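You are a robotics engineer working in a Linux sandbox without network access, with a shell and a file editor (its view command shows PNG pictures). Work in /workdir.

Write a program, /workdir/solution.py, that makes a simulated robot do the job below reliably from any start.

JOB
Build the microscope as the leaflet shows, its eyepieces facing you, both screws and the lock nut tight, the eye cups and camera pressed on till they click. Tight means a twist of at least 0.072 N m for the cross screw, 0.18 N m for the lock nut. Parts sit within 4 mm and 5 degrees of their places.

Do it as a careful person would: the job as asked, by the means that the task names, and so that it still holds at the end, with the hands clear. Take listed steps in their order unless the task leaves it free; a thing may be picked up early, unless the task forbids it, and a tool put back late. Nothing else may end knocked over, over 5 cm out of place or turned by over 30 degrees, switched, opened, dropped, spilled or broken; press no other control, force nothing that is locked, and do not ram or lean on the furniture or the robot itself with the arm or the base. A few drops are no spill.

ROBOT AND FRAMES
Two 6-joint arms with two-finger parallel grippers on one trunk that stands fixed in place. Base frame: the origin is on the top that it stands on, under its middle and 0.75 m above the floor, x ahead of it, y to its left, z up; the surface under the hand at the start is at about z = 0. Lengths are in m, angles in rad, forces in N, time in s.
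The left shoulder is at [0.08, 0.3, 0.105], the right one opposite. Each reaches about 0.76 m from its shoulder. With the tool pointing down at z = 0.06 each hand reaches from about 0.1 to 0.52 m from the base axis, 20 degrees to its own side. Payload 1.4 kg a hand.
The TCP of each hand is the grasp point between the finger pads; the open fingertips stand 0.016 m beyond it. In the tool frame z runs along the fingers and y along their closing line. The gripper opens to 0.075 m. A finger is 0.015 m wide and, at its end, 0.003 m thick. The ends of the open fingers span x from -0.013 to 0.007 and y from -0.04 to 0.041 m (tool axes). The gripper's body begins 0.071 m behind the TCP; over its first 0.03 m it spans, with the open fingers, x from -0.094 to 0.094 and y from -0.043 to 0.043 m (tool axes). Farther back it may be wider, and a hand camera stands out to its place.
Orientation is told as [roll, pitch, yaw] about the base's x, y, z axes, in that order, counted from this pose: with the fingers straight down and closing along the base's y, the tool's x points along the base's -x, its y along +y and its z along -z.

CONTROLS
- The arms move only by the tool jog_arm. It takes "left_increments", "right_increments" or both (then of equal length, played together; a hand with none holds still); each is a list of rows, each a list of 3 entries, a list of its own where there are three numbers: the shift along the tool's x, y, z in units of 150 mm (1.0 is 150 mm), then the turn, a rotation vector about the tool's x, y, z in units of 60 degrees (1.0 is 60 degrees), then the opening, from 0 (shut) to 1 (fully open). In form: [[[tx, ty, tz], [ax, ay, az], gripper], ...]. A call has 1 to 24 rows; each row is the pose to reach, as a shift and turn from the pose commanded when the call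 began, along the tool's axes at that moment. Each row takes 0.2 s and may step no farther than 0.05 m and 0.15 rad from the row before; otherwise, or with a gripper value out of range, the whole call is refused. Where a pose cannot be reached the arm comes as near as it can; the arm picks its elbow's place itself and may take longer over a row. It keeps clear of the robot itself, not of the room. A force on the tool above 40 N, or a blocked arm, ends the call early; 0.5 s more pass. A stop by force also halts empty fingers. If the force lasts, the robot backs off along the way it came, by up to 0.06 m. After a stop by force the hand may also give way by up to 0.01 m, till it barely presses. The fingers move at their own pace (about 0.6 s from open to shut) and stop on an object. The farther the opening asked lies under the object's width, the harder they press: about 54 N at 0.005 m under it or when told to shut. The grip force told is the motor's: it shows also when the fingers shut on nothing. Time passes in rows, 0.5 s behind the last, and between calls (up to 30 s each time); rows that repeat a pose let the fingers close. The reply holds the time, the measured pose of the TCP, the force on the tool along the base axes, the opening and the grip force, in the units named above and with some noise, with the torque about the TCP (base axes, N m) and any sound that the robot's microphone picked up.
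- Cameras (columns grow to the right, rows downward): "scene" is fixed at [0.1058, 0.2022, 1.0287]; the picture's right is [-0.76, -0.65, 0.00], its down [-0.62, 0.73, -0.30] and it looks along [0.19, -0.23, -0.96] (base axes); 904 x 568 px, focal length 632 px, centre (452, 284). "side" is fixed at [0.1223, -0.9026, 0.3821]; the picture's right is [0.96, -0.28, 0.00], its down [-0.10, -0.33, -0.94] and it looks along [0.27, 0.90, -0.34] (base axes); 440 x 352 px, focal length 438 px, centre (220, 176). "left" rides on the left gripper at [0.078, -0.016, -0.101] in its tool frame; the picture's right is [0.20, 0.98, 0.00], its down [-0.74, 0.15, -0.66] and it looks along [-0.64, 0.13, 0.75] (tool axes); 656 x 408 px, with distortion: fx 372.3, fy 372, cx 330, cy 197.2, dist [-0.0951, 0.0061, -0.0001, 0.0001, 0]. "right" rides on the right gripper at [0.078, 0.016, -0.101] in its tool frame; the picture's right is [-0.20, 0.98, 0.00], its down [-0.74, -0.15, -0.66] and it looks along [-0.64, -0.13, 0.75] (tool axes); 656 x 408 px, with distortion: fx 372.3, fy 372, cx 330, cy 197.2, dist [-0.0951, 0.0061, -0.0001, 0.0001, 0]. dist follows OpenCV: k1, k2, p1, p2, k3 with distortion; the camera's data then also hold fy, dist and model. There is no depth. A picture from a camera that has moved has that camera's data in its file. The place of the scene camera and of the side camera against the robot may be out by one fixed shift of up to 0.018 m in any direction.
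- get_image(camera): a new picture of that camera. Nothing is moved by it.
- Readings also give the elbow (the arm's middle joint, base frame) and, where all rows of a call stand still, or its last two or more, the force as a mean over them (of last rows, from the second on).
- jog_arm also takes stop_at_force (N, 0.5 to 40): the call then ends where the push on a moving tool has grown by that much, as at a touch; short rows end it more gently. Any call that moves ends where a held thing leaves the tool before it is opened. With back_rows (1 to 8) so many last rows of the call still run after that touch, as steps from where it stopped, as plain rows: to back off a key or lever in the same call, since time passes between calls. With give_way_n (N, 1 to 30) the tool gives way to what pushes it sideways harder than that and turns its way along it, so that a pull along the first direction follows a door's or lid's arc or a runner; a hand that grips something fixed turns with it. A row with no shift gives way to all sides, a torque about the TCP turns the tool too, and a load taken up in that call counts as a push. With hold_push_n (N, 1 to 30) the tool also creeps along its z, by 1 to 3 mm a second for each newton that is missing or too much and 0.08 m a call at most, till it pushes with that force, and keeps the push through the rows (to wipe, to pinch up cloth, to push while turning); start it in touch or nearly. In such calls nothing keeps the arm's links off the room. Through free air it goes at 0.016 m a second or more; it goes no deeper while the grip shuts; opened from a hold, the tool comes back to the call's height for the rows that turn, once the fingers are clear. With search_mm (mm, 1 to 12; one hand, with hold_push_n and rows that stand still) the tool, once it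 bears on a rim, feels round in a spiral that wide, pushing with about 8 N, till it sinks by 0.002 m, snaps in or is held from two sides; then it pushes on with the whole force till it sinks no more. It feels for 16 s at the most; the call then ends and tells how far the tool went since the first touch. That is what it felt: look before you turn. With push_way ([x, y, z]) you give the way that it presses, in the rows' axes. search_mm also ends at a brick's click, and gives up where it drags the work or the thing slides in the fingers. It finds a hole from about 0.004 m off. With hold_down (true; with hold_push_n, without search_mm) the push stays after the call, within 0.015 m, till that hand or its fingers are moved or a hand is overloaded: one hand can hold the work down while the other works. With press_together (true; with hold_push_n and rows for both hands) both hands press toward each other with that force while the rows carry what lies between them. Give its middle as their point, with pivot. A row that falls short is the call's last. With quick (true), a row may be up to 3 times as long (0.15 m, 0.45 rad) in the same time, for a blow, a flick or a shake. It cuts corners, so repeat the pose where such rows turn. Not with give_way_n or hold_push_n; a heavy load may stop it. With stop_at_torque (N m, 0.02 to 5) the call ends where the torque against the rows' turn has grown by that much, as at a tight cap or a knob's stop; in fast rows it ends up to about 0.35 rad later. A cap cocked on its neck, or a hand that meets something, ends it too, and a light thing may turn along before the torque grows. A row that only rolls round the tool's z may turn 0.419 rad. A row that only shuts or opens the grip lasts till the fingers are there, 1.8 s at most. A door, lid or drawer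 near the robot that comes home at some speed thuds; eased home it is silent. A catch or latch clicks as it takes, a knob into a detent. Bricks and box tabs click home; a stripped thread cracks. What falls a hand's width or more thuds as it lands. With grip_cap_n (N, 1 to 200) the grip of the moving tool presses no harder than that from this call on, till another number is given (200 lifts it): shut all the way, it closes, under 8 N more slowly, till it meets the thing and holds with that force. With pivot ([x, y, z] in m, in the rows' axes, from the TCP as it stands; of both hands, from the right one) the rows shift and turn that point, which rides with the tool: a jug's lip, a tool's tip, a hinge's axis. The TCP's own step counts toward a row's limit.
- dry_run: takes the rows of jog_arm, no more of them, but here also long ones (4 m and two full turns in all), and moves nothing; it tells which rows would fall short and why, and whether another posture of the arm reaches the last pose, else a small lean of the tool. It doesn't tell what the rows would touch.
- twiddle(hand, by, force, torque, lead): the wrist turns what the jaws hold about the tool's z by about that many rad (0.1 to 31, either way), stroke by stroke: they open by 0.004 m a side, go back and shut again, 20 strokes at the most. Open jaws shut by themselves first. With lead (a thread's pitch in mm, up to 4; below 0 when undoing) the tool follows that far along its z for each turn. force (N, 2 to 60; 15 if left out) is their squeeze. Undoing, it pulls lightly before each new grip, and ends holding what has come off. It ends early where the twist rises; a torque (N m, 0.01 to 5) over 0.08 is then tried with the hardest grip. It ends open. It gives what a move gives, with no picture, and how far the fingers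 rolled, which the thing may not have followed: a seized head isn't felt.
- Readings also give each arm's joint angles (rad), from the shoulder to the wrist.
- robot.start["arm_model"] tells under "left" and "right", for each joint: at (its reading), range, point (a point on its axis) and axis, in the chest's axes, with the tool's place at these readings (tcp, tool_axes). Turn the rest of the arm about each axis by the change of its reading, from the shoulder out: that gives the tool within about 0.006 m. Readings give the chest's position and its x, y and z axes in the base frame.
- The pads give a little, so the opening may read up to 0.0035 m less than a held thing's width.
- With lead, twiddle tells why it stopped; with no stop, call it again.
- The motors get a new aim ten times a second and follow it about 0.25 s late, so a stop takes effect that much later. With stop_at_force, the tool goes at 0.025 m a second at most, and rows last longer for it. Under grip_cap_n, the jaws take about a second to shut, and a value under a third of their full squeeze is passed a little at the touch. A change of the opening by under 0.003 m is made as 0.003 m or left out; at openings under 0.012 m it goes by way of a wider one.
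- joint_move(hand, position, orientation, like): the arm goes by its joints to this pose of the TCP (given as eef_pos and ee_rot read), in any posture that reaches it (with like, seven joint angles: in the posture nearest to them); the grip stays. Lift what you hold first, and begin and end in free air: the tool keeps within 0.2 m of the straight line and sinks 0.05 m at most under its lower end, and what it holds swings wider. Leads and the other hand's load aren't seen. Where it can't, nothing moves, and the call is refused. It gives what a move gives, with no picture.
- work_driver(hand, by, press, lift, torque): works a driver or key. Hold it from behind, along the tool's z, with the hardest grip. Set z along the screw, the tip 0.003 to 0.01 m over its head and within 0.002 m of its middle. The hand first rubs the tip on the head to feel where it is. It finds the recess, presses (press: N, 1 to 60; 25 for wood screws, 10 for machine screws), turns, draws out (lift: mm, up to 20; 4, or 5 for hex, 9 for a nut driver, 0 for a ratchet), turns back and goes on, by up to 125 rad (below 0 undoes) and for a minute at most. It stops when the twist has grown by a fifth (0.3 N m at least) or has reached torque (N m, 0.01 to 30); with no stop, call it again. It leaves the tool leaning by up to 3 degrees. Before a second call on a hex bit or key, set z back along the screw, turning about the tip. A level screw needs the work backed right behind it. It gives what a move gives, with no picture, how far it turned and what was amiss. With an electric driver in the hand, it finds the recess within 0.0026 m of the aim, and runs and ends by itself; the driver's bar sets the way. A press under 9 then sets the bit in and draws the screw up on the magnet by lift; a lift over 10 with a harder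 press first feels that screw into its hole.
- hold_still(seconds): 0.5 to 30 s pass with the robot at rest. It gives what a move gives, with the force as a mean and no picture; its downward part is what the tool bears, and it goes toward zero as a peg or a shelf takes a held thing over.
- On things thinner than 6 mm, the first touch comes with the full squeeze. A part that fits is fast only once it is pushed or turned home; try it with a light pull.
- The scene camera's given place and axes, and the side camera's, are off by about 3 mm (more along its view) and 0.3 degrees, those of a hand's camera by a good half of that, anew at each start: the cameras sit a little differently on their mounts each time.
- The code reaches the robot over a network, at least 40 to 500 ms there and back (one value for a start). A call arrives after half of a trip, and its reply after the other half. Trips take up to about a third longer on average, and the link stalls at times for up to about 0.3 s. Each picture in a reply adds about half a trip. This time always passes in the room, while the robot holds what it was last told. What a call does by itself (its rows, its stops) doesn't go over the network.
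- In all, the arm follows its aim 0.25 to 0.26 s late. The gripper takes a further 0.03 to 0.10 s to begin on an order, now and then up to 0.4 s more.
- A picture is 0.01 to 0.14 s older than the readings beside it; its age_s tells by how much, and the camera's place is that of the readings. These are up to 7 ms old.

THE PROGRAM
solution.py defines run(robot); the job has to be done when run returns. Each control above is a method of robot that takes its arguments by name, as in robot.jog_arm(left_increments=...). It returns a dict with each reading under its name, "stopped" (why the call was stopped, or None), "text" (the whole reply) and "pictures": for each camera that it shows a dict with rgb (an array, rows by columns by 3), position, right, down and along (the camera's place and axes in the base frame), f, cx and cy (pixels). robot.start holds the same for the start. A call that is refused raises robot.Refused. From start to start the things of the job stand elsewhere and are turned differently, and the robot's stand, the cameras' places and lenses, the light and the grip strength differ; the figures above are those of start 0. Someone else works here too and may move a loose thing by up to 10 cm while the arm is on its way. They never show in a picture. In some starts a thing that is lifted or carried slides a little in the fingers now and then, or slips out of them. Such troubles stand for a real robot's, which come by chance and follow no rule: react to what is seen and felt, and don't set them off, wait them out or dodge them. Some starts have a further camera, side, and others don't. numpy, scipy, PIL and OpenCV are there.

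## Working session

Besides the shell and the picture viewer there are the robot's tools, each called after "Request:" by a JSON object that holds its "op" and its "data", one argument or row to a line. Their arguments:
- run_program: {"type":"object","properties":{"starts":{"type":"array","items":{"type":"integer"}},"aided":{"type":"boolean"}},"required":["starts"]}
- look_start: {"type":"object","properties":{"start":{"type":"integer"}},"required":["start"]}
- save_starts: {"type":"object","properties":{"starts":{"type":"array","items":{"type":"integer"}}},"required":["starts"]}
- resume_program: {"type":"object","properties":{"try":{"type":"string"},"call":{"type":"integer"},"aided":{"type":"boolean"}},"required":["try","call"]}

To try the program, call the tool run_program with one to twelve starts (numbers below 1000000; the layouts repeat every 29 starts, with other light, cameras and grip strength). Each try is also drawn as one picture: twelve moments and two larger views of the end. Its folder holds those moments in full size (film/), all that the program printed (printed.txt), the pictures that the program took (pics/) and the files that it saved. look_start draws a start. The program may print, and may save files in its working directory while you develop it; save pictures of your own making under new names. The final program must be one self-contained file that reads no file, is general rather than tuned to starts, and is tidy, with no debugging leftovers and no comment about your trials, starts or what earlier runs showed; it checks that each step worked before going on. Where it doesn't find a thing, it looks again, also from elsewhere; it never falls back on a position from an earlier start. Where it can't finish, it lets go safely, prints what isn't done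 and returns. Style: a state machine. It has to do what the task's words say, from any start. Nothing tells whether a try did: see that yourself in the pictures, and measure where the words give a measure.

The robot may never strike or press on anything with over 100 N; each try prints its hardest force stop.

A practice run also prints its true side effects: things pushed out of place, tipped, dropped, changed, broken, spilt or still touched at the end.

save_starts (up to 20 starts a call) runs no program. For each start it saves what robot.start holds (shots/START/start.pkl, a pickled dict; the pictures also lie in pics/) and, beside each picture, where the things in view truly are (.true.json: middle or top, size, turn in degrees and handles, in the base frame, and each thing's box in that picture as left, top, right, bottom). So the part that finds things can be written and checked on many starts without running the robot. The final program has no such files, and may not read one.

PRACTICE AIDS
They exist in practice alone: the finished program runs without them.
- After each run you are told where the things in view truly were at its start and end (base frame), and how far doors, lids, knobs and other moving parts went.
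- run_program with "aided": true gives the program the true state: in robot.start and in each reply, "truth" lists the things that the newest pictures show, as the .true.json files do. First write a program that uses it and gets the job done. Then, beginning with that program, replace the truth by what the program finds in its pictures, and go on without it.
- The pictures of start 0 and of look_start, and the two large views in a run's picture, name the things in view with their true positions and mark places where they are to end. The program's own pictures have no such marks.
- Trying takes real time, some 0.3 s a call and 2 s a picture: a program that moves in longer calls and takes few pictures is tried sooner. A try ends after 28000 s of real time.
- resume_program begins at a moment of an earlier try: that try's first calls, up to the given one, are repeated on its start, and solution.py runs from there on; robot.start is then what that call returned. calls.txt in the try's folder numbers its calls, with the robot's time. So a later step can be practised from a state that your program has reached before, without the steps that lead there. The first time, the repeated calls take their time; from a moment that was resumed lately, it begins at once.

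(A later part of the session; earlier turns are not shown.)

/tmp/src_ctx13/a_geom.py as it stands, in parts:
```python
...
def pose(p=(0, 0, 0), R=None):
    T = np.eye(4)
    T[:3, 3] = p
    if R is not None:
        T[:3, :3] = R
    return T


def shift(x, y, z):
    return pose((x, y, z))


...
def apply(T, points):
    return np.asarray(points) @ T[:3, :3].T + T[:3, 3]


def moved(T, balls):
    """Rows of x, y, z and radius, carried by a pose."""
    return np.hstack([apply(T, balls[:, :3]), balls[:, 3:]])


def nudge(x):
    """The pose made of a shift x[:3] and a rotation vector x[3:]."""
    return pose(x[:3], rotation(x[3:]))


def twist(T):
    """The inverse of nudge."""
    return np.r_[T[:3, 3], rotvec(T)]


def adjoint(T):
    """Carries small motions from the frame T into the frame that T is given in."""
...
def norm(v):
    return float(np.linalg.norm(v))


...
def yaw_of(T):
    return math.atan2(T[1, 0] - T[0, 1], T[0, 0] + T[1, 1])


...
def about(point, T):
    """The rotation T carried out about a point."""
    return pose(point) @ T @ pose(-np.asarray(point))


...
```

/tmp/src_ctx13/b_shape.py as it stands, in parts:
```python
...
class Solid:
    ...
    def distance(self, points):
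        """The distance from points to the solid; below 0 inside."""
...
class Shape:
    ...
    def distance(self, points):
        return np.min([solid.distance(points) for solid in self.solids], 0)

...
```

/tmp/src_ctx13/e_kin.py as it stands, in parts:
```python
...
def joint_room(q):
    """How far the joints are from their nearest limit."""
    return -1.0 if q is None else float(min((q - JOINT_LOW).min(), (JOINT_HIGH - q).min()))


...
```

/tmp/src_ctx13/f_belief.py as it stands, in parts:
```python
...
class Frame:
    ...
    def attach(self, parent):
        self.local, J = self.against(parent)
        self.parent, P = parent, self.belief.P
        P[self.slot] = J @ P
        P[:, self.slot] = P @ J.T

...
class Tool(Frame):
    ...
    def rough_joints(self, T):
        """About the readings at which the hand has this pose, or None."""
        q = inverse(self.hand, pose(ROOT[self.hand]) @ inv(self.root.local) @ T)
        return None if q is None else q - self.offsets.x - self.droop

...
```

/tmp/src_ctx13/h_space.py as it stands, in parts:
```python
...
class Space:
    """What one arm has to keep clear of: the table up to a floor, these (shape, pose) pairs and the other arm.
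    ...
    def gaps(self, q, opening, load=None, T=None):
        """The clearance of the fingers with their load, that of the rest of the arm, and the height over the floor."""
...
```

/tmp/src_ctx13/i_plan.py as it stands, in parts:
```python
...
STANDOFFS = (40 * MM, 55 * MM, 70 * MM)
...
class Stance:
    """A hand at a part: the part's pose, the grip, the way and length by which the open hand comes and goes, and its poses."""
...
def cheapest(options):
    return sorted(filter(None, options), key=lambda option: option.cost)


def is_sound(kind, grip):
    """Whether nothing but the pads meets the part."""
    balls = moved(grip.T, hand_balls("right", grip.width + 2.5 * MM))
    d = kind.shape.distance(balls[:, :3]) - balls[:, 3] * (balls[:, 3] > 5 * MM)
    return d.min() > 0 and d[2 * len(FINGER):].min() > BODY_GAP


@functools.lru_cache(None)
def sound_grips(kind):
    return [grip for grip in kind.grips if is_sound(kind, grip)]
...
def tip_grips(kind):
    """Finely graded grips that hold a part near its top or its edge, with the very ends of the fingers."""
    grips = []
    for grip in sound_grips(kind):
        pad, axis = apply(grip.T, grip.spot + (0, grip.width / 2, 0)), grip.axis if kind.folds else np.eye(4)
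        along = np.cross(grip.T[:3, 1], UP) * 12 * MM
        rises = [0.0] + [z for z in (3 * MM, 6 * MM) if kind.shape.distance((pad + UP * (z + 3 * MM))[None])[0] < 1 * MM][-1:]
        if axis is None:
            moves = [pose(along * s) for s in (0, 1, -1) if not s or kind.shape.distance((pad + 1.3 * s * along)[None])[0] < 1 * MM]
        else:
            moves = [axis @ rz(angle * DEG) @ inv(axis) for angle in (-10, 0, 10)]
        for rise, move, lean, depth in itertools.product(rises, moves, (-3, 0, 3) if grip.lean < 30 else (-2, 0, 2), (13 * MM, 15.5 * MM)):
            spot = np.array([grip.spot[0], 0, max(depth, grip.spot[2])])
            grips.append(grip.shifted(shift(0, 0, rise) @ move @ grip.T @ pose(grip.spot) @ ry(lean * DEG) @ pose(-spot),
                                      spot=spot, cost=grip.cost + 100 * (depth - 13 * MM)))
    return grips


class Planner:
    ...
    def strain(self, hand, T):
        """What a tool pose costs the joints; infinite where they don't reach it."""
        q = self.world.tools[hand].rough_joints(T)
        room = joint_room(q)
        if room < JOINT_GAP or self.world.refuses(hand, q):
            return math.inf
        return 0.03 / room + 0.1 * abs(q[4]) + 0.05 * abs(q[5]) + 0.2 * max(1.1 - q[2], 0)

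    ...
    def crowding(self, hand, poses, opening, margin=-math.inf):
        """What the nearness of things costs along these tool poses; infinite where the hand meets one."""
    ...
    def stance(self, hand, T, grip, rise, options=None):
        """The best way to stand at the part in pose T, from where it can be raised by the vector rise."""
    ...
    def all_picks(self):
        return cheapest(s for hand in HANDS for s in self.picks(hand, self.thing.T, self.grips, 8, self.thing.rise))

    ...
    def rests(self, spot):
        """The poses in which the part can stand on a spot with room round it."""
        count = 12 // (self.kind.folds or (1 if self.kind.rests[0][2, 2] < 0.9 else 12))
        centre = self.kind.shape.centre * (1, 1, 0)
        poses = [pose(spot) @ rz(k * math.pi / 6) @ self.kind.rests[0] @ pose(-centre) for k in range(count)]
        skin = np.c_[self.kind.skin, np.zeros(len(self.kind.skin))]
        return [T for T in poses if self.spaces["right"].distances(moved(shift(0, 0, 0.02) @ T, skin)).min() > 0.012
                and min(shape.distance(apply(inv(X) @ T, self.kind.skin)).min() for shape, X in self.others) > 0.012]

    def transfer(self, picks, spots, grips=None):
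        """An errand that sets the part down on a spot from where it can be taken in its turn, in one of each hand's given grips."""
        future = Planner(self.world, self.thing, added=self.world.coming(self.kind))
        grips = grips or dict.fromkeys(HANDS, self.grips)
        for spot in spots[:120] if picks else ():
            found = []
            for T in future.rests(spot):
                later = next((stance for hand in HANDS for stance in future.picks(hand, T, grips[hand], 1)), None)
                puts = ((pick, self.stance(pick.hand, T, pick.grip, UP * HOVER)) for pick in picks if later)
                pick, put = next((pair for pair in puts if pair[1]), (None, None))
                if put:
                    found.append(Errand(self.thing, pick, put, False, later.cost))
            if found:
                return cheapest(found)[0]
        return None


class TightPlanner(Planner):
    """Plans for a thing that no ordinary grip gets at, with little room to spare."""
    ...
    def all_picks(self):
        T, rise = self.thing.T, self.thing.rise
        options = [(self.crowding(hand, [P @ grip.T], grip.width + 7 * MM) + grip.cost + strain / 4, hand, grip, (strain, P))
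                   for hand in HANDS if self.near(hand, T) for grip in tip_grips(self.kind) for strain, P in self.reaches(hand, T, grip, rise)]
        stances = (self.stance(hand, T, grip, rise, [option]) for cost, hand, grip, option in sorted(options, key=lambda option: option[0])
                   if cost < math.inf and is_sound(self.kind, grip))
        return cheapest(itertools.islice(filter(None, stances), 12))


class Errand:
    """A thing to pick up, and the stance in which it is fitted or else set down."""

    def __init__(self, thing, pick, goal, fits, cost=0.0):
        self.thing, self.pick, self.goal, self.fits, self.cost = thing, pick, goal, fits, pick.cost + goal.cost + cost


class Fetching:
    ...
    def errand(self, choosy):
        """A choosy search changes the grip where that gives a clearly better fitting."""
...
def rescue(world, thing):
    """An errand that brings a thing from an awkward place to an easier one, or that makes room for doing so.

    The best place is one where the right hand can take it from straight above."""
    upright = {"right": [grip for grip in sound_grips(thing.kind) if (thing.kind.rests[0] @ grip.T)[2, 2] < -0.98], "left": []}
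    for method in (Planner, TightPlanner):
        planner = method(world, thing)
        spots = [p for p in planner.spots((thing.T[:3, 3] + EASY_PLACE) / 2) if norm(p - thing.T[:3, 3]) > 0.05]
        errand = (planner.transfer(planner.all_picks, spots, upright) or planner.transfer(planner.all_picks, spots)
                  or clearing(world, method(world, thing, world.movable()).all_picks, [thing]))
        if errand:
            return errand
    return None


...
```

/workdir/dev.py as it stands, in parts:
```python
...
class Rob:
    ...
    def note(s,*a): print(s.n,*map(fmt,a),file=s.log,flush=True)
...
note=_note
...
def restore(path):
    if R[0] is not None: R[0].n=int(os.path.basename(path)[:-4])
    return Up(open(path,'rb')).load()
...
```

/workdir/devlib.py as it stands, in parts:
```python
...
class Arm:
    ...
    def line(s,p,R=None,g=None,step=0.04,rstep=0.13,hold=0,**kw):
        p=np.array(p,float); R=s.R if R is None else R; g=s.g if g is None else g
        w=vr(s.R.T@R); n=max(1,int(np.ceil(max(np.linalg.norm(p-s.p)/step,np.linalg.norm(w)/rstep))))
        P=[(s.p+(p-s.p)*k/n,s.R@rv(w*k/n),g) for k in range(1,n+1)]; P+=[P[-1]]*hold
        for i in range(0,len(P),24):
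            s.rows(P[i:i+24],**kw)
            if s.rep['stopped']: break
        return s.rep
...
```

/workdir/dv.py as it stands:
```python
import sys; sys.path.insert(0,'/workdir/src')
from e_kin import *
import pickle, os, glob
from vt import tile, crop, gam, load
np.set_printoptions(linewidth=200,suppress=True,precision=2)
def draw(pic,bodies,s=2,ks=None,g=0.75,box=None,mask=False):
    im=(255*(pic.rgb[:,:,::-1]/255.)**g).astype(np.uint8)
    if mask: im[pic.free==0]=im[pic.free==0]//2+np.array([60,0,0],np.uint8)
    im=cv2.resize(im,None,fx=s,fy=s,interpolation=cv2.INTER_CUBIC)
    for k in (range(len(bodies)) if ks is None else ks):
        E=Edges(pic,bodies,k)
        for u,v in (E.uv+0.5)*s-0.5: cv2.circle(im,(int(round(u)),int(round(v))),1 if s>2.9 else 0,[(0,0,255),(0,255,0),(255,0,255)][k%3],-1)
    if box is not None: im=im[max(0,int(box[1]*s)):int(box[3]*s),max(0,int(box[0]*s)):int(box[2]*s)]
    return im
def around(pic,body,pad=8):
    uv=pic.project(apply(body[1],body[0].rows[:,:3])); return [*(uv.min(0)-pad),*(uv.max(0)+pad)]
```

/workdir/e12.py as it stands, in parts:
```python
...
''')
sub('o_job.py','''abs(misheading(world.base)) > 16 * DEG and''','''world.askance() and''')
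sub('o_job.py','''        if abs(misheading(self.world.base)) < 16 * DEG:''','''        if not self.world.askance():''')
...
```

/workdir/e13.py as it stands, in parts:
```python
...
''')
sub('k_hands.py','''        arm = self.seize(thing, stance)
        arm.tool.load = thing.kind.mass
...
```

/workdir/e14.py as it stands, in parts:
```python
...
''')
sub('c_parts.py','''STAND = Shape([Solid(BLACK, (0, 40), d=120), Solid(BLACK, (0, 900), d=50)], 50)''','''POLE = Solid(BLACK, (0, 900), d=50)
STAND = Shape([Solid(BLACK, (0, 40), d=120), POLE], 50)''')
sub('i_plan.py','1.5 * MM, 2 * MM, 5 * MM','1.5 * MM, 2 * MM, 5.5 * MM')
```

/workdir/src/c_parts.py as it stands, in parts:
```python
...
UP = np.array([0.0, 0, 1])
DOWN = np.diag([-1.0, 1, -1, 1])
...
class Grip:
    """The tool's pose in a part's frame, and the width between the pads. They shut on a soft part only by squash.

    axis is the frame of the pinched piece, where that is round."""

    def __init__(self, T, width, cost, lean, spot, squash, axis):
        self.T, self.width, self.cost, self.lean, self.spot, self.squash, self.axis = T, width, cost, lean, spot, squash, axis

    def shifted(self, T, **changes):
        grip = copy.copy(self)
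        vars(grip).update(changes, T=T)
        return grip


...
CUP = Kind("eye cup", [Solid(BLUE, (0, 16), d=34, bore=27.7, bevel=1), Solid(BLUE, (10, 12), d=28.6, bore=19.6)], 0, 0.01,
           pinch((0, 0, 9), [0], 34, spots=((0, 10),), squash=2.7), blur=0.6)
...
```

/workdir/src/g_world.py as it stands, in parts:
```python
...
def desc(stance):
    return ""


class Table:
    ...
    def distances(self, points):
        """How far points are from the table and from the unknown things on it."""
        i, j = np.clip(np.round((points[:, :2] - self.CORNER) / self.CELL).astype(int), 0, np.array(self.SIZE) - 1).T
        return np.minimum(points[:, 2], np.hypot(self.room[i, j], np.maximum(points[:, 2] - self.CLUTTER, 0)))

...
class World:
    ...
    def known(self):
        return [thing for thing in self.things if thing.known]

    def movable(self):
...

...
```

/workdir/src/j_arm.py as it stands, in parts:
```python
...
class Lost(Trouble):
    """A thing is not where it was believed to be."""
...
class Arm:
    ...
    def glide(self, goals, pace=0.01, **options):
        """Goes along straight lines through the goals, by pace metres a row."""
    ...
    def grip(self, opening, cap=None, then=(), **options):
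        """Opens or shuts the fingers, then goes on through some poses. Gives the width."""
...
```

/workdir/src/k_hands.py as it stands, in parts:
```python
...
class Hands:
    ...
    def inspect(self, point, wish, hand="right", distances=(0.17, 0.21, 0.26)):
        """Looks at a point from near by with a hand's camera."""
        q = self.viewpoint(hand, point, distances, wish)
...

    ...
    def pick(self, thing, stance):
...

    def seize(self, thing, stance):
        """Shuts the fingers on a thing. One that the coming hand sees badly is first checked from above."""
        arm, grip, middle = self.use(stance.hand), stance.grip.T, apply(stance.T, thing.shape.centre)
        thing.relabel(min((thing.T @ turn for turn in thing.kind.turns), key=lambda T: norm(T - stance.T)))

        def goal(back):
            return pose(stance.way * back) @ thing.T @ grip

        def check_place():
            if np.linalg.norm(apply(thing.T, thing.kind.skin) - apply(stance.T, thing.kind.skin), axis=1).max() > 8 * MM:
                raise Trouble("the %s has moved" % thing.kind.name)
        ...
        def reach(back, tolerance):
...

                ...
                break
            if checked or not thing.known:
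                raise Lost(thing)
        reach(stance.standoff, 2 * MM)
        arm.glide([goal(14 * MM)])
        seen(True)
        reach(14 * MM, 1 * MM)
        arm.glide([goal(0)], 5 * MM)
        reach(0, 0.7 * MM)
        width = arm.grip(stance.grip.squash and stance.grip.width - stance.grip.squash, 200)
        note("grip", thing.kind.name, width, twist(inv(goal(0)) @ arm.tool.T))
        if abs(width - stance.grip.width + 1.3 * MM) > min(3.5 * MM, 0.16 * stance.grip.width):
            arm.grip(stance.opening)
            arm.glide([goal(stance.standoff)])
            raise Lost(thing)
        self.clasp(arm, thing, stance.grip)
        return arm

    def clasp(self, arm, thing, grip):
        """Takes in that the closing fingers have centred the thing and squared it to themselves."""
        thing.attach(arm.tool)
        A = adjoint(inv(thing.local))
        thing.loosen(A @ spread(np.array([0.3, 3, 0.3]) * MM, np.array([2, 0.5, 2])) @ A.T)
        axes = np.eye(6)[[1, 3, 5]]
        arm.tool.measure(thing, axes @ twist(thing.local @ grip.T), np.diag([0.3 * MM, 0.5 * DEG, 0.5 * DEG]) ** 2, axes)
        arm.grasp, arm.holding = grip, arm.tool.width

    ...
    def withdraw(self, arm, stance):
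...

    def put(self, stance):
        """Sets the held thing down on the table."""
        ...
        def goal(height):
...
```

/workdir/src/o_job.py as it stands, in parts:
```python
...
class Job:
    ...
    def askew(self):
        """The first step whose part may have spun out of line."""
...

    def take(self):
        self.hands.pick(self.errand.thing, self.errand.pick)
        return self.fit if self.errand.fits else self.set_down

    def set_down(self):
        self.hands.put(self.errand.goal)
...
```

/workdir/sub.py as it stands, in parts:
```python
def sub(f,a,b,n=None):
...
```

```bash
cd /workdir && cat src/e_kin.py
```

```text
from d_picture import *
# ---------------------------------------------------------------------------------------------
# The arms' kinematics. Joints: azimuth, shoulder, elbow, wrist pitch, wrist yaw, roll.

HANDS = ("right", "left")
OTHER = {"right": "left", "left": "right"}
ROOT = {"right": np.array([0.06, -0.3, 0.105]), "left": np.array([0.06, 0.3, 0.105])}
UPPER_ARM, FOREARM, WRIST, HAND, HAND_OFFSET, SHOULDER_OFFSET = 0.264, 0.2522, 0.0739, 0.1666, 0.044, 0.02
ELBOW_BEND = 0.2402
JOINT_LOW = np.array([-2.5, -1.0, 0.45, -1.5359, -1.5359, -2.0595])
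JOINT_HIGH = np.array([2.5, 2.0595, 2.75, 1.5359, 1.5359, 2.0595])
STIFFNESS = np.array([80, 80, 80, 10, 10, 10])
MOUNT = {"right": nudge([0.0777, 0.0161, -0.101, -0.5147, -0.633, 1.690])}
MOUNT["left"] = np.diag([1, -1, 1, 1]) @ MOUNT["right"] @ np.diag([-1, 1, 1, 1])


def links(hand, q):
    """The frames of the turret, upper arm, forearm, wrist link, hand and tool."""
    turret = pose(ROOT[hand]) @ rz(q[0])
    upper = turret @ shift(SHOULDER_OFFSET, 0, 0) @ ry(q[1])
    fore = upper @ shift(0, 0, UPPER_ARM) @ ry(q[2] - ELBOW_BEND)
    wrist = fore @ shift(0, 0, FOREARM) @ ry(q[3] + ELBOW_BEND)
    palm = wrist @ shift(0, 0, WRIST) @ rx(-q[4])
    return turret, upper, fore, wrist, palm, palm @ rz(q[5]) @ shift(HAND_OFFSET, 0, HAND)


def forward(hand, q):
    return links(hand, q)[5]


def joint_motions(hand, q):
    """The tool's small motion, in its own axes, for a turn of each joint."""
    frames = links(hand, q)
    back = inv(frames[5])
    axes = ((0, 5, 1), (1, 4, 1), (2, 4, 1), (3, 4, 1), (4, 3, -1), (4, 5, 1))
    return np.stack([sign * adjoint(back @ frames[link])[:, axis] for link, axis, sign in axes], 1)


def wrist_place(hand, T):
    return T[:3, 3] - HAND * T[:3, 2] - HAND_OFFSET * T[:3, 0] - ROOT[hand]


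def wrist_azimuth(hand, T):
    return math.atan2(*wrist_place(hand, T)[1::-1])


def inverse(hand, T):
    """The joint angles for a tool pose, or None where it is too far."""
    x, y, z = wrist_place(hand, T)
    azimuth = math.atan2(y, x)
    local = rz(-azimuth) @ T
    yaw = math.asin(max(-1.0, min(1.0, local[1, 2])))
    pitch = wrap(math.atan2(local[0, 2], local[2, 2]) - 2.5) + 2.5
    r, h = math.hypot(x, y) - SHOULDER_OFFSET - WRIST * math.sin(pitch), z - WRIST * math.cos(pitch)
    cosine = (r * r + h * h - UPPER_ARM ** 2 - FOREARM ** 2) / (2 * UPPER_ARM * FOREARM)
    if abs(cosine) > 1:
        return None
    bend = math.acos(cosine)
    shoulder = math.atan2(r, h) - math.atan2(FOREARM * math.sin(bend), UPPER_ARM + FOREARM * cosine)
    rolled = rx(yaw) @ ry(-pitch) @ local
    elbow = bend + ELBOW_BEND
    return np.array([azimuth, shoulder, elbow, pitch - shoulder - elbow, yaw, math.atan2(rolled[1, 0], rolled[0, 0])])


def joint_room(q):
    """How far the joints are from their nearest limit."""
    return -1.0 if q is None else float(min((q - JOINT_LOW).min(), (JOINT_HIGH - q).min()))


def told_pose(reply, hand):
    roll, pitch, yaw = reply[hand + "_ee_rot"]
    return pose(reply[hand + "_eef_pos"]) @ rz(yaw) @ ry(pitch) @ rx(roll) @ DOWN


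def finger_hulls(hand, opening):
    """Convex pieces of the gripper that the hand's camera sees, in the tool frame."""
    tip = [(7.5, 0, 16), (7.5, 2.5, 16), (-6, 0, 17), (-6, 2.5, 17), (7.5, 6.3, -10), (7.5, 0.5, -10), (-24, 0, -10)]
    blade = [(7.5, 6.3, -10), (7.5, 0.5, -10), (-24, 0, -10), (-60, 0, -52), (7, 3, -52), (6.5, 24, -49),
             (6, 24.2, -59), (6, 24, -75), (6, 3, -75), (-60, 0, -75)]
    rack = [(x, y, z) for x in (6.5, -8) for y in (24, -35) for z in (-59.5, -80)]
    rail = [(x, y, z) for x in (3, -45) for y in (-52, 52) for z in (-67, -85)]
    side = -1 if hand == "right" else 1
    pieces = [(np.array(piece) * MM + [0, opening / 2, 0]) * [1, s, 1] for piece in (tip, blade) for s in (1, -1)]
    return pieces + [(np.array(rack) * MM + [0, opening / 2, 0]) * [1, side, 1], np.array(rail) * MM]


def grid(xs, ys, zs):
    return np.stack(np.meshgrid(xs, ys, zs), -1).reshape(-1, 3)


def finger_points():
    """Points over the finger on the side of +y, its inner face at y = 0."""
    points = []
    for z in (16, 12, 7, 1, -6, -14, -23, -32, -41, -50, -59):
        back, thick = np.interp(-z, (-16, 58), (-6, -94)), np.interp(-z, (-16, 50), (3, 24))
        xs = np.linspace(7, back, max(int((7 - back) / (5 if z > -10 else 9)), 2) + 1)
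        points += [(x, 0, z) for x in xs] + [(x, thick, z) for x in xs]
    return np.array(points) * MM


def hand_balls(hand, opening):
    """Rows of x, y, z and radius for the two fingers, then for the rest of the hand, in the tool frame."""
    finger = np.c_[FINGER + (0, opening / 2, 0), np.maximum(-FINGER[:, 2], 0) * 0.03]
    return np.vstack([finger, finger * (1, -1, 1, 1), PALM[hand]])


def palm_balls(hand):
    """Rows of x, y, z and radius that cover the gripper's body and its camera, in the tool frame."""
    side = 1 if hand == "right" else -1
    rail = [(*p, 10) for p in grid(np.linspace(-84, -3, 7), np.linspace(-43, 43, 7), (-69, -80))]
    motor = [(-44, 0, z, 36) for z in (-105, -130, -155)]
    camera = [(x, 16 * side, z, r) for x, z, r in ((78, -101, 17), (85, -109, 17), (58, -110, 11), (42, -112, 11), (26, -112, 11), (10, -112, 11))]
    return np.array(rail + motor + camera) * MM


def arm_balls(frames):
    """Rows of x, y, z and radius that cover the upper arm, the forearm and the wrist."""
    _, upper, fore, wrist, palm, _ = frames
    places = np.array([T[:3, 3] for T in (upper, fore, wrist, palm)])
    return np.c_[np.vstack([ARM_SHARES @ places, apply(palm, (-0.065, 0, 0))]), ARM_RADII]


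FINGER = finger_points()
FINGERTIP, TIP_CORNERS = np.array([0, 0, 16]) * MM, np.array([(7, 0, 16), (-6, 0, 16)]) * MM
PALM = {hand: palm_balls(hand) for hand in HANDS}
ARM_SHARES = np.array([np.roll((1 - s, s, 0, 0), k) for k, n in enumerate((5, 6, 2)) for s in np.arange(1, n + 1) / n])
ARM_RADII = np.array([0.055] * 11 + [0.045] * 3)
```

```bash
cd /workdir && grep -n "ALL" t50.py | head -3 | cut -c1-400; cat > t80.py <<'EOF'
# brute force: grips with a misaligned closing line. t80.py ckfile kind
from dev import *
import sys
job=restore(sys.argv[1]); w=job.world
key=(lambda t:-min(norm(t.T[:2,3]-r[:2]) for r in ROOT.values())) if 'far' in sys.argv else (lambda t:min(norm(t.T[:2,3]-r[:2]) for r in ROOT.values()))
t=min((t for t in w.movable() if t.kind.name==sys.argv[2]),key=key)
c=t.T[:3,3]; hand=min(HANDS,key=lambda h:norm(c[:2]-ROOT[h][:2])); az=math.atan2(*(c-ROOT[hand])[1::-1])
print(c.round(3),'yaw',round(yaw_of(t.T)/DEG),'r %.3f az %.0f'%(norm(c[:2]-ROOT[hand][:2]),az/DEG))
sp=Space(w,hand,[],True); z=float(sys.argv[3])*MM; op=float(sys.argv[4])*MM; out=[]
for h in range(-180,180,6):
  for lean in range(0,75,4):
    for roll in range(-180,180,6):
      T=pose(c+UP*z)@rz(az+h*DEG)@ry(-lean*DEG)@DOWN@rz(roll*DEG)@mm(1,0,-12)
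      tilt=abs(math.asin(T[2,1]))/DEG
      if tilt>40: continue
      q=sp.tool.rough_joints(T)
      if joint_room(q)<0.05: continue
      y=(inv(t.T)@T)[:3,1]; mis=(math.degrees(math.atan2(y[1],y[0]))+45)%90-45 if t.kind.folds else 0
      out.append((math.hypot(tilt,mis),tilt,mis,h,lean,roll,T,q))
out.sort(key=lambda o:o[0]); best=-1; n=0
for o in out:
    f,b,_=sp.gaps(o[7],op,T=o[6]); g=min(f,b)
    if g>best+0.002 and g>-0.012:
        best=g; print('tilt %.0f mis %.0f h %d lean %d roll %d'%o[1:6],'finger %.1f body %.1f'%(f*1e3,b*1e3),o[7].round(2)); n+=1
        if n>7: break
EOF
ls runs/066_start14/ck | sort -n | head -2; python3 t80.py runs/066_start14/ck/156.pkl camera 36 62; D=$(ls -d runs/06[34]_start46); F=$D/ck/$(ls $D/ck | sort -n | head -1); python3 t80.py $F camera 36 62 far;  python3 t80.py $F "eye cup" 11 42 far
```

```text
55:ALL=[f'59_{s}' for s in (6,8,9,10,11,12,13,14)]+[f'63_{s}' for s in (29,30,31,32,33,34,36,44,45,46,47)]+[f'64_{s}' for s in range(48,58)]
58:    for r in ALL[0::2] if args==['a'] else ALL[1::2] if args==['b'] else args:
27.pkl
38.pkl
[ 0.06 -0.16  0.  ] yaw -174 r 0.138 az 90
tilt 0 mis 0 h -174 lean 4 roll -180 finger 26.2 body -10.6 [ 1.54 -0.25  2.37  1.16 -0.02 -0.1 ]
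tilt 0 mis 0 h -174 lean 8 roll -180 finger 26.3 body -7.8 [ 1.55 -0.17  2.33  1.19 -0.03 -0.09]
tilt 1 mis 0 h -180 lean 8 roll 174 finger 26.5 body -5.0 [ 1.53 -0.17  2.33  1.19 -0.02 -0.11]
tilt 4 mis -0 h 168 lean 12 roll 162 finger 27.6 body 0.1 [ 1.5  -0.09  2.29  1.22  0.02 -0.14]
tilt 6 mis -1 h 162 lean 16 roll 156 finger 27.1 body 6.9 [ 1.47 -0.02  2.25  1.26  0.05 -0.18]
tilt 6 mis -7 h 162 lean 20 roll 162 finger 24.7 body 9.3 [ 1.44  0.05  2.21  1.29  0.05 -0.11]
tilt 8 mis -7 h 156 lean 20 roll 156 finger 25.4 body 12.0 [ 1.42  0.05  2.22  1.29  0.08 -0.14]
tilt 11 mis -8 h 156 lean 28 roll 156 finger 21.3 body 14.2 [ 1.4   0.19  2.14  1.36  0.11 -0.17]
[ 0.53 -0.83 -0.  ] yaw 79 r 0.703 az -49
tilt 5 mis -5 h 30 lean 64 roll -6 finger 23.9 body -6.3 [-0.96  1.21  0.61  0.27  0.55 -0.51]
tilt 5 mis -11 h 24 lean 60 roll -6 finger 24.0 body 4.0 [-0.93  1.23  0.53  0.36  0.41 -0.46]
tilt 20 mis -6 h 18 lean 56 roll -24 finger 16.2 body 16.1 [-0.88  1.21  0.54  0.41  0.27 -0.71]
tilt 15 mis 30 h -12 lean 56 roll 18 finger 18.7 body 22.9 [-0.82  1.19  0.58  0.37 -0.21  0.36]
[ 0.61 -0.75  0.  ] yaw 0 r 0.715 az -39
tilt 21 mis 0 h -24 lean 60 roll 24 finger -5.8 body -7.9 [-0.61  1.27  0.58  0.26 -0.43  0.59]
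```

```bash
cd /workdir && python3 - <<'EOF'
from sub import sub
sub('c_parts.py','''    axis is the frame of the pinched piece, where that is round."""

    def __init__(self, T, width, cost, lean, spot, squash, axis):
        self.T, self.width, self.cost, self.lean, self.spot, self.squash, self.axis = T, width, cost, lean, spot, squash, axis
''','''    axis is the frame of the pinched piece, where that is round. Fingers that come askew turn the part into the grip squared."""

    def __init__(self, T, width, cost, lean, spot, squash, axis):
        self.T, self.width, self.cost, self.lean, self.spot, self.squash, self.axis = T, width, cost, lean, spot, squash, axis
        self.squared = None

    @property
    def held(self):
        return self.squared or self
''')
sub('i_plan.py','''    """Finely graded grips that hold a part near its top or its edge, with the very ends of the fingers."""''','''    """Finely graded grips that hold a part near its top or its edge, with the very ends of the fingers, some of them askew."""''')
sub('i_plan.py','''                                      spot=spot, cost=grip.cost + 100 * (depth - 13 * MM)))
''','''                                      spot=spot, cost=grip.cost + 100 * (depth - 13 * MM)))
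            if not grip.squash and not lean and depth < 15 * MM and norm(move - np.eye(4)) < 1e-9:
                grips += skewed(grips[-1])
''')
sub('i_plan.py','''@functools.lru_cache(None)
def tip_grips(kind):''','''def skewed(grip):
    turns = [np.array([x, 0, z]) * DEG for x in (-12, -6, 0, 6, 12) for z in (-12, -6, 0, 6, 12) if 0 < math.hypot(x, z) < 14]
    return [grip.shifted(grip.T @ about(grip.spot, nudge(np.r_[0, 0, 0, turn])), squared=grip, cost=grip.cost + 3 * norm(turn)) for turn in turns]


@functools.lru_cache(None)
def tip_grips(kind):''')
sub('i_plan.py','''self.stance(pick.hand, T, pick.grip, UP * HOVER)) for pick''','''self.stance(pick.hand, T, pick.grip.held, UP * HOVER)) for pick''')
sub('i_plan.py','''if cost < math.inf and is_sound(self.kind, grip))''','''if cost < math.inf and is_sound(self.kind, grip.held))''')
sub('k_hands.py','''        thing.attach(arm.tool)
        A = adjoint(inv(thing.local))''','''        thing.attach(arm.tool)
        thing.local, grip = thing.local @ grip.T @ inv(grip.held.T), grip.held
        A = adjoint(inv(thing.local))''')
EOF
echo "Grip.squared=None" >> dev.py
cat > t81.py <<'EOF'
from dev import *
import sys
job=restore(sys.argv[1]); w=job.world; w.refused.clear()
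key=(lambda t:-min(norm(t.T[:2,3]-r[:2]) for r in ROOT.values())) if 'far' in sys.argv else (lambda t:min(norm(t.T[:2,3]-r[:2]) for r in ROOT.values()))
t=min((t for t in w.movable() if t.kind.name==sys.argv[2]),key=key); t0=time.time()
P=TightPlanner(w,t,w.movable() if 'free' in sys.argv else ())
for s in P.all_picks[:4]:
    T=s.T@s.grip.T; sp=P.spaces[s.hand]; q=sp.tool.rough_joints(T)
    print(desc(s),twist(inv(s.grip.held.T)@s.grip.T)[3:].round(2),np.round(sp.gaps(q,s.opening,T=T)[:2],4),q.round(2))
print('%.1f s'%(time.time()-t0),len(tip_grips(t.kind))); e=rescue(w,t); print(e and (e.thing.kind.name,desc(e.pick),desc(e.goal)),'%.1f s'%(time.time()-t0))
EOF
python3 t81.py runs/066_start14/ck/156.pkl camera;  D=$(ls -d runs/06[34]_start46); F=$D/ck/$(ls $D/ck | sort -n | head -1); echo $F; python3 t81.py $F camera far;  python3 t81.py $F camera far free; python3 t81.py runs/066_start14/ck/92.pkl "stage clip"
```

```text
r c1.1 l20 w40 h-102^ z43 [-0.1  0.   0.1] [0.02 0.01] [ 1.46  0.08  2.21  1.28  0.03 -0.05]
r c1.1 l20 w40 h-102^ z49 [-0.1  0.   0.1] [0.02 0.01] [ 1.46  0.07  2.2   1.3   0.03 -0.05]
r c1.1 l20 w40 h-101^ z42 [-0.1 -0.  -0. ] [0.02 0.01] [ 1.48  0.08  2.21  1.28  0.03 -0.14]
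r c1.1 l10 w40 h-115^ z49 [-0.1  0.  -0.1] [0.03 0.01] [ 1.48 -0.11  2.29  1.23  0.06 -0.26]
4.7 s 4256
('camera', 'r c1.1 l20 w40 h-102^ z43', 'r c0.5 l20 w40 h-150^ z43') 9.5 s
runs/063_start46/ck/74.pkl
0.3 s 4256
('binocular head', 'r c2.9 l20 w28 h-28 z46', 'r c3.0 l20 w28 h-57 z46') 1.4 s
r c1.8 l61 w40 h-25 z47 [ 0.21  0.   -0.  ] [0.03 0.01] [-0.93  1.17  0.65  0.27  0.42 -0.46]
r c2.0 l61 w40 h-24 z47 [ 0.21 -0.   -0.1 ] [0.03 0.  ] [-0.92  1.13  0.73  0.22  0.42 -0.56]
0.3 s 4256
('binocular head', 'r c2.9 l20 w28 h-28 z46', 'r c3.0 l20 w28 h-57 z46') 1.4 s
r c1.1 l33 w12 h151^ z25 [ 0.  -0.   0.1] [0.01 0.01] [-0.53  0.21  2.31  1.28 -0.04  0.12]
r c1.2 l33 w12 h162^ z25 [ 0.1 -0.   0.1] [0.01 0.01] [-0.44  0.22  2.31  1.29 -0.1   0.19]
r c1.2 l33 w12 h151^ z22 [ 0.  -0.   0.1] [0.   0.01] [-0.53  0.22  2.31  1.27 -0.04  0.12]
r c1.3 l33 w12 h162^ z22 [ 0.1 -0.   0.1] [0.   0.01] [-0.44  0.23  2.31  1.27 -0.1   0.19]
3.1 s 12172
('stage clip', 'r c1.1 l33 w12 h151^ z25', 'r c1.1 l33 w12 h-150^ z25') 6.3 s
```

```bash
cd /workdir && python3 - <<'EOF'
from dev import *
job=restore('runs/063_start46/ck/74.pkl'); w=job.world
for t in w.known():
    if t.T[1,3]<-0.58: print(t.kind.name,t.T[:3,3].round(3),round(yaw_of(t.T)/DEG))
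t=max((t for t in w.movable() if t.kind is CUP),key=lambda t:norm(t.T[:2,3]-ROOT['right'][:2]))
c=t.T[:3,3]; az=math.atan2(*(c-ROOT['right'])[1::-1]); sp=Space(w,'right',[],True)
for roll in (-120,-105,-90,-75,75,90,105,120):
  out=[]
  for h in (-20,0,20):
    for lean in range(36,72,4):
      T=pose(c+UP*0.008)@rz(az+h*DEG)@ry(-lean*DEG)@DOWN@rz(roll*DEG)@pose(-FINGERTIP); q=sp.tool.rough_joints(T)
      if joint_room(q)>0.05:
        f,b,_=sp.gaps(q,0,T=T)
        if min(f,b)>0.002: out.append('h%d l%d room%.2f f%.0f b%.0f'%(h,lean,joint_room(q),f*1e3,b*1e3))
  print(roll,out[:8])
EOF
```

```text
screw [ 0.28 -0.59  0.  ] -34
zoom barrel [ 0.47 -0.63  0.  ] 0
binocular head [ 0.47 -0.74 -0.  ] -90
eyepiece [ 0.08 -0.58  0.  ] 0
eyepiece [ 0.38 -0.64 -0.  ] 0
eye cup [ 0.61 -0.75  0.  ] 0
eye cup [ 0.42 -0.82  0.  ] 0
camera tube [ 0.15 -0.62  0.  ] 0
camera [ 0.53 -0.83 -0.  ] 79
wooden block [ 0.21 -0.62 -0.  ] -90
-120 []
-105 ['h0 l48 room0.19 f5 b8']
-90 ['h-20 l60 room0.14 f5 b3', 'h0 l48 room0.06 f6 b23', 'h0 l52 room0.32 f6 b16', 'h0 l56 room0.45 f6 b10', 'h0 l60 room0.44 f5 b3', 'h20 l48 room0.16 f6 b23', 'h20 l52 room0.17 f6 b16', 'h20 l56 room0.19 f6 b10']
-75 ['h0 l52 room0.18 f4 b18', 'h0 l56 room0.38 f4 b12', 'h0 l60 room0.52 f4 b5', 'h20 l52 room0.28 f4 b18', 'h20 l56 room0.45 f4 b12', 'h20 l60 room0.47 f4 b5']
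75 ['h-20 l52 room0.29 f4 b18', 'h-20 l56 room0.46 f4 b12', 'h-20 l60 room0.58 f4 b5', 'h0 l52 room0.17 f4 b18', 'h0 l56 room0.38 f4 b12', 'h0 l60 room0.52 f4 b5']
90 ['h-20 l48 room0.21 f6 b23', 'h-20 l52 room0.34 f6 b16', 'h-20 l56 room0.36 f6 b10', 'h-20 l60 room0.38 f5 b3', 'h0 l52 room0.31 f6 b16', 'h0 l56 room0.47 f6 b10', 'h0 l60 room0.58 f5 b3', 'h20 l60 room0.10 f5 b3']
105 ['h-20 l48 room0.06 f5 b8', 'h0 l48 room0.24 f5 b8']
120 ['h0 l44 room0.10 f4 b4']
```

```bash
cd /workdir && python3 - <<'EOF'
from sub import sub
sub('i_plan.py','''class Errand:
    """A thing to pick up, and the stance in which it is fitted or else set down."""
''','''class HookPlanner(Planner):
    """Plans for a ring that lies too far out for any grip: the shut fingertips reach into it and draw it toward the arm."""

    @functools.cached_property
    def all_picks(self):
        T, stances = self.thing.T, []
        for hand, turn, lean, roll in itertools.product(HANDS, (0, -20, 20), (48, 52, 56), (90, -90)) if self.kind is CUP and T[2, 2] > 0.9 else ():
            heading = rz(math.atan2(*(T[:3, 3] - ROOT[hand])[1::-1]) + turn * DEG)
            tool = pose(T[:3, 3]) @ heading @ mm(2, 0, 12) @ ry(-lean * DEG) @ DOWN @ rz(roll * DEG) @ mm(4, 0, -16)
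            pull = -0.05 * heading[:3, 0]
            poses = [pose(pull * s + UP * z) @ tool for s, z in ((0, STANDOFFS[0]), (0, 0), (0.5, 0), (1, 0), (1, STANDOFFS[0]))]
            cost = sum(self.strain(hand, X) for X in poses[:2]) + self.crowding(hand, poses, 0.0)
            if cost < math.inf and all(self.has_room(pose(pull * s) @ T, 3 * MM) for s in (0.5, 1.1)):
                stances.append(Stance(hand, T, self.grips[0].shifted(inv(T) @ tool, width=0.0, pull=pull), UP, STANDOFFS[0], 0.0, poses, cost))
        return cheapest(stances)

    def transfer(self, picks, spots, grips=None):
        return next((Errand(self.thing, pick, pick, False) for pick in picks), None)


class Errand:
    """A thing to pick up, and the stance in which it is fitted or else set down."""
''')
sub('i_plan.py','''        skin = np.c_[self.kind.skin, np.zeros(len(self.kind.skin))]
        return [T for T in poses if self.spaces["right"].distances(moved(shift(0, 0, 0.02) @ T, skin)).min() > 0.012
                and min(shape.distance(apply(inv(X) @ T, self.kind.skin)).min() for shape, X in self.others) > 0.012]
''','''        return [T for T in poses if self.has_room(T, 0.012)]

    def has_room(self, T, gap):
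        skin = np.c_[self.kind.skin, np.zeros(len(self.kind.skin))]
        return (self.spaces["right"].distances(moved(shift(0, 0, 0.02) @ T, skin)).min() > gap
                and min(shape.distance(apply(inv(X) @ T, self.kind.skin)).min() for shape, X in self.others) > gap)
''')
sub('i_plan.py','''for method in (Planner, TightPlanner):
        planner = method(world, thing)
        spots = [p for p in planner.spots((thing''','''for method in (Planner, TightPlanner, HookPlanner):
        planner = method(world, thing)
        spots = [p for p in planner.spots((thing''')
sub('c_parts.py','''        self.squared = None
''','''        self.squared = self.pull = None
''')
sub('c_parts.py','''Fingers that come askew turn the part into the grip squared."""''','''Fingers that come askew turn the part into the grip squared.
    Shut fingers don't hold the part but draw it along by pull."""''')
sub('k_hands.py','''    def seize(self, thing, stance):
        """Shuts the fingers on a thing. One that the coming hand sees badly is first checked from above."""
''','''    def draw_in(self, thing, stance):
        """Draws a ring toward the arm with the shut fingertips."""
        arm, pull = self.reach_for(thing, stance), stance.grip.pull
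        T = shift(0, 0, -1.5 * MM) @ arm.tool.T
        arm.glide([T, pose(pull) @ T], 3 * MM)
        thing.put(pose(0.9 * pull) @ thing.T, 6 * MM, 0.1)
        self.withdraw(arm, stance)
        self.inspect(apply(thing.T, thing.shape.centre), lambda ray: 2 * ray[2], arm.hand)

    def reach_for(self, thing, stance):
        """Brings the fingers to a thing. One that the coming hand sees badly is first checked from above."""
''')
sub('k_hands.py','''        reach(0, 0.7 * MM)
        width = arm.grip(stance.grip.squash and stance.grip.width - stance.grip.squash, 200)
        note("grip", thing.kind.name, width, twist(inv(goal(0)) @ arm.tool.T))
        if abs(width - stance.grip.width + 1.3 * MM) > min(3.5 * MM, 0.16 * stance.grip.width):
            arm.grip(stance.opening)
            arm.glide([goal(stance.standoff)])
            raise Lost(thing)
''','''        reach(0, 0.7 * MM)
        return arm

    def seize(self, thing, stance):
        arm = self.reach_for(thing, stance)
        width = arm.grip(stance.grip.squash and stance.grip.width - stance.grip.squash, 200)
        note("grip", thing.kind.name, width, twist(inv(thing.T @ stance.grip.T) @ arm.tool.T))
        if abs(width - stance.grip.width + 1.3 * MM) > min(3.5 * MM, 0.16 * stance.grip.width):
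            arm.grip(stance.opening)
            self.withdraw(arm, stance)
            raise Lost(thing)
''')
sub('o_job.py','''    def take(self):
        self.hands.pick(''','''    def take(self):
        if self.errand.pick.grip.pull is not None:
            self.hands.draw_in(self.errand.thing, self.errand.pick)
            return self.plan
        self.hands.pick(''')
EOF
echo "Grip.pull=None" >> dev.py; sed -n 15,70p t50.py; cat fixes.py | head -40
```

```text
def play(a,goals,**o):
    a.aim=a.told=goals[-1] if len(goals) else a.aim; a.tool.read(a.told); a.reply=dict(a.reply,stopped=None); return True
def grip(a,opening,cap=None,then=(),**o):
    a.opening=opening; a.tool.width=max(opening,W[0]-1.5*MM if opening<W[0] else 0); a.play([a.aim,*then]); return a.tool.width
W=[0]
_seize=Hands.seize
def seize(H,t,st): W[0]=st.grip.width; return _seize(H,t,st)
_travel=Arm.travel
def travel(a,q,opening=None,floor=0.0):
    _travel(a,q,opening,floor)
    if not a.held: a.tool.width=a.opening
Arm.play,Arm.grip,Hands.seize,Arm.travel=play,grip,seize,travel
Hands.look=lambda H,*a,**k: FV()
Hands.vouches=lambda H,v,t: True
Hands.look_round=lambda H: None
Hands.find=lambda H,*a: None
def insert(F):
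    a,s=F.arm,F.step; F.world.clicked=False
    a.travel(a.joints_for(F.goal(s.depth+HOVER))); a.glide([F.goal(s.short)])
Fitting.insert=insert
def trun(T,again):
    sw=T.plan(); LOG.append('turn %s %.0f'%(sw.hand,sw.size/DEG))
    if sw.size<10*DEG: raise Stuck('no room to turn')
    T.arm=T.hands.use(sw.hand); T.approach(sw,0.0); T.leave(sw,0.0)
Turning.run=trun
def push(P,aside): P.hands.world.clicked=True; return aside
Pressing.push=push
def ck(job):
    if job.state==job.accept and job.step.spins: job.fitted.reset(job.carrier,job.step.seat.copy(),np.eye(6)*1e-8)
    if job.trouble and job.state in(job.recover,job.give_up) and not hasattr(job,'saved'):
        job.saved=1; os.makedirs('off/ck',exist_ok=True); Pk(open(f'off/ck/{job.tag}.pkl','wb')).dump(job)
o_job.checkpoint=ck
def ex(H,t,step,skipped=0):
    if step.spins: t.reset(t.parent,step.seat.copy(),np.eye(6)*1e-8)
    for b in H.world.built():
        if b.parent and b.doubt(b.parent)[5,5]>1e-3: b.reset(b.parent,b.local,np.eye(6)*1e-8)
    return 1.0
Hands.examine=ex
def first(r):
    ns=sorted(int(os.path.basename(f)[:-4]) for f in glob.glob(rundir(r)+'/ck/*.pkl')); return restore(f'{rundir(r)}/ck/{ns[0]}.pkl')
ALL=[f'59_{s}' for s in (6,8,9,10,11,12,13,14)]+[f'63_{s}' for s in (29,30,31,32,33,34,36,44,45,46,47)]+[f'64_{s}' for s in range(48,58)]
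if __name__=='__main__':
    v='-v' in sys.argv; args=[a for a in sys.argv[1:] if a!='-v']
    for r in ALL[0::2] if args==['a'] else ALL[1::2] if args==['b'] else args:
        J=first(r); J.tag=int(r.split('_')[1]); LOG.clear(); t0=time.process_time()
        J.robot=RR
        miss=[t.kind.name for t in J.world.things[:-3] if not t.known]
        with contextlib.redirect_stdout(io.StringIO()): J.run()
        er=[l for l in LOG if l.startswith('errand')]
        print(r,'layout',J.tag%29,'built',len(J.built)-1,'errands',len(er),'missing',miss,'cpu %.0f'%(time.process_time()-t0),[l for l in LOG if l.startswith('turn')],flush=True)
        for l in LOG:
            if v or l.startswith(('TROUBLE','errand staging')): print('    ',l[:200],flush=True)
from dev import *
def old(x,rob):
    H,built,st=x; J=Job.__new__(Job); J.hands,J.world,J.built,J.troubles,J.errands=H,H.world,built,0,0
    built['column'].reset(H.world.base,STEPS[3].seat.copy(),loosely(COLUMN.shape,.1*MM,.05))
    J.errand=Errand.__new__(Errand); J.errand.thing=st; J.state=J.turn
    st.reset(H.world.base,STEPS[4].seat@mm(0,0,5),loosely(SCREW.shape,.2*MM,.05))
    return J
def again(J,rob):
    J.state,J.troubles,J.errands,J.robot=J.plan,0,0,rob; J.__dict__.setdefault('tries',collections.Counter()); J.__dict__.setdefault('undone',[])
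def head1(J,rob):
    again(J,rob); w=J.world
    h=next(t for t in w.things if t.kind is HEAD); h.local=h.local@mm(0,-6.5,0)
    J.built['zoom barrel'].local=STEPS[11].seat.copy()
def truthlog(rob):
    l0=Hands.look
    def look(H,*a,**k):
        v=l0(H,*a,**k); s=[f"{t['name']} {t['centre']} {t['yaw']} {t['tilt']}" for t in rob.truth or [] if any(x in t['name'] for x in('cup','camera','head')) and t['centre'][2]>0.2]
        if s: note('   T',s)
        return v
    Hands.look=look
def head2(J,rob):
    head1(J,rob); truthlog(rob)
def cam1(J,rob):
    again(J,rob); truthlog(rob); J.tries.clear(); J.state=J.press
```

```bash
cd /workdir && python3 t50.py 63_46 59_14 | cut -c1-220; sed -n 1,86p src/n_base.py
```

```text
63_46 layout 17 built 16 errands 27 missing [] cpu 48 ['turn right 68', 'turn right 28', 'turn right 116']
     errand staging eye cup None
     errand staging eye cup ('eye cup', 'r c1.5 l51 w34 h-15 z20', 'r c1.3 l51 w34 h-60 z20', array([ 0.29, -0.69]))
     errand staging camera ('binocular head', 'r c2.9 l20 w28 h-28 z46', 'r c3.0 l20 w28 h-57 z46', array([ 0.09, -0.71]))
     errand staging camera ('camera', 'r c1.8 l61 w40 h-25 z47', 'r c1.0 l61 w40 h-0 z47', array([ 0.18, -0.51]))
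     errand staging eye cup None
     errand staging eye cup None
     TROUBLE there is no way to get at the right eye cup
     TROUBLE there is no way to get at the right eye cup
     TROUBLE there is no way to get at the right eye cup
59_14 layout 14 built 19 errands 25 missing [] cpu 50 ['turn left 84', 'turn right 48', 'turn right 116']
     errand staging camera ('camera', 'r c1.1 l20 w40 h-101^ z43', 'r c0.5 l20 w40 h120^ z43', array([ 0.21, -0.39]))
from m_turn import *
# ---------------------------------------------------------------------------------------------
# Turning the base on the table. The column, once screwed on, is the handle.

FACING_STEP = next(step for step in STEPS if step.name == "right screw")
BASE_RIM = np.array([(x, y, 12, 11) for x in np.linspace(-69.5, 69.5, 9) for y in np.linspace(-89.5, 89.5, 11)]) * MM


class Facing:
    LIFT = 7

    def __init__(self, hands, column):
        self.hands, self.world, self.base, self.column = hands, hands.world, hands.world.base, column
        self.loose = self.world.movable()
        self.planner = Planner(self.world, column, self.loose + self.world.built())
        options = [(self.cost(poses), poses) for poses in self.courses()]
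        cost, self.poses = min(options, key=lambda option: option[0])
        self.stance, self.count = max(self.holds(), key=lambda hold: hold[1] + 0.05 * hold[0].grip.lean - hold[0].cost, default=(None, 0))
        note("facing", cost, len(self.poses), self.count, self.stance and desc(self.stance))
        if cost == math.inf or self.count < min(4, len(self.poses)):
            raise Stuck("there is no room to turn the base")

    def courses(self):
        """Lists of poses by which the base first slides, then turns."""
        T, angle = self.base.T, misheading(self.base)
        for x in (0.32, 0.34, 0.36, np.clip(T[0, 3], 0.31, 0.37)):
            for dy in (0, -0.02, 0.02, -0.04, 0.04):
                way = np.array([x - T[0, 3], dy, 0])
                slid = [pose(way * s) @ T for s in np.linspace(0, 1, round(norm(way) / 0.01) + 1)]
                for turn in [angle] + [angle - math.copysign(2 * math.pi, angle)] * (abs(angle) > 2.5):
                    yield slid + [slid[-1] @ rz(a) for a in np.linspace(0, turn, int(abs(turn) / 0.08) + 2)[1:]]

    def swept(self, poses):
        return np.vstack([moved(T, BASE_RIM) for T in poses[::-2]])

    def cost(self, poses):
        balls = self.swept(poses)
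        room = min(self.world.table.distances(balls[:, :3] + UP * 0.015).min() - 0.011,
                   *(shape.distance(apply(inv(T), balls[:, :3])).min() - 0.011 for shape, T in self.planner.others + ROBOT))
        return math.inf if room < 6 * MM else sum(touches(thing, balls, 0.012) for thing in self.loose) + 0.05 * len(poses) + 0.03 / room

    def holds(self):
        """The stances at the column with nearly level fingers, each with the number of poses that the hand can follow."""
        near, back = Planner(self.world, self.column, self.loose), inv(self.base.T)

        def free(stance, T):
            return self.planner.allows(stance, [T @ back @ X for X in stance.poses[-4::3]])

        for hand in HANDS:
            for grip in (grip for grip in near.grips if grip.lean > 40 and grip.T[2, 3] < 0.1):
                for option in near.reaches(hand, self.column.T, grip, UP * MM):
                    stance = near.stance(hand, self.column.T, grip, UP * MM, [option])
                    if stance:
                        yield stance.against(self.column), next((k for k, T in enumerate(self.poses) if not free(stance, T)), len(self.poses))

    def clearing(self):
        """An errand that takes a part out of the way of the base or the hand, if one is in it."""
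        tool, held = self.world.tools[self.stance.hand], self.column.local @ self.stance.grip.T
        balls = np.vstack([self.swept(self.poses)] + [tool.balls(tool.rough_joints(T @ held), self.stance.opening) for T in self.poses[:self.count:2]])
        things = [thing for thing in self.loose if touches(thing, balls, 0.01)]
        errand = removal(self.world, things, balls)
        if things and not errand:
            raise Stuck("there is no room to turn the base")
        return errand

    def stroke(self):
        """Takes the base as far along its course as the hand can go, bearing a part of its weight."""
        base, seat = self.base, self.column.local
        arm = self.hands.seize(self.column, self.stance)
        self.column.reset(base, seat, self.column.play)
        held, way = inv(base.T) @ arm.tool.T, base.T[:3, :3].T @ self.stance.way
        poses = [between(A, B, s) for A, B in zip(self.poses, self.poses[1:self.count]) for s in (0.5, 1)]
        rows = [arm.command(T @ held, UP * min(2 + 2 * k, self.LIFT)) for k, T in enumerate(self.poses[:1] * 2 + poses)]
        arm.play(rows + rows[-1:])
        note("base turned", arm.tool.width, arm.force, np.array(arm.reply[arm.hand + "_wrist_torque"]), twist(inv(self.poses[self.count - 1] @ held) @ arm.tool.T))
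        T = arm.tool.T @ inv(held)
        base.put(shift(*T[:2, 3], 0) @ rz(yaw_of(T)), 4 * MM, 4)
        arm.glide([base.T @ held] * 2)
        arm.grip(self.stance.opening)
        arm.glide([pose(base.T[:3, :3] @ way * self.stance.standoff) @ arm.tool.T], 8 * MM)
        self.hands.look(arm.hand)
        view = self.hands.inspect(base.T[:3, 3], lambda ray: ray[2], arm.hand, (0.3, 0.35, 0.26))
        if not view.shows(base):
            self.world.seek(view, base, self.poses[:self.count], base.nudged())
        if not view.shows(base):
            raise Lost(base)
```

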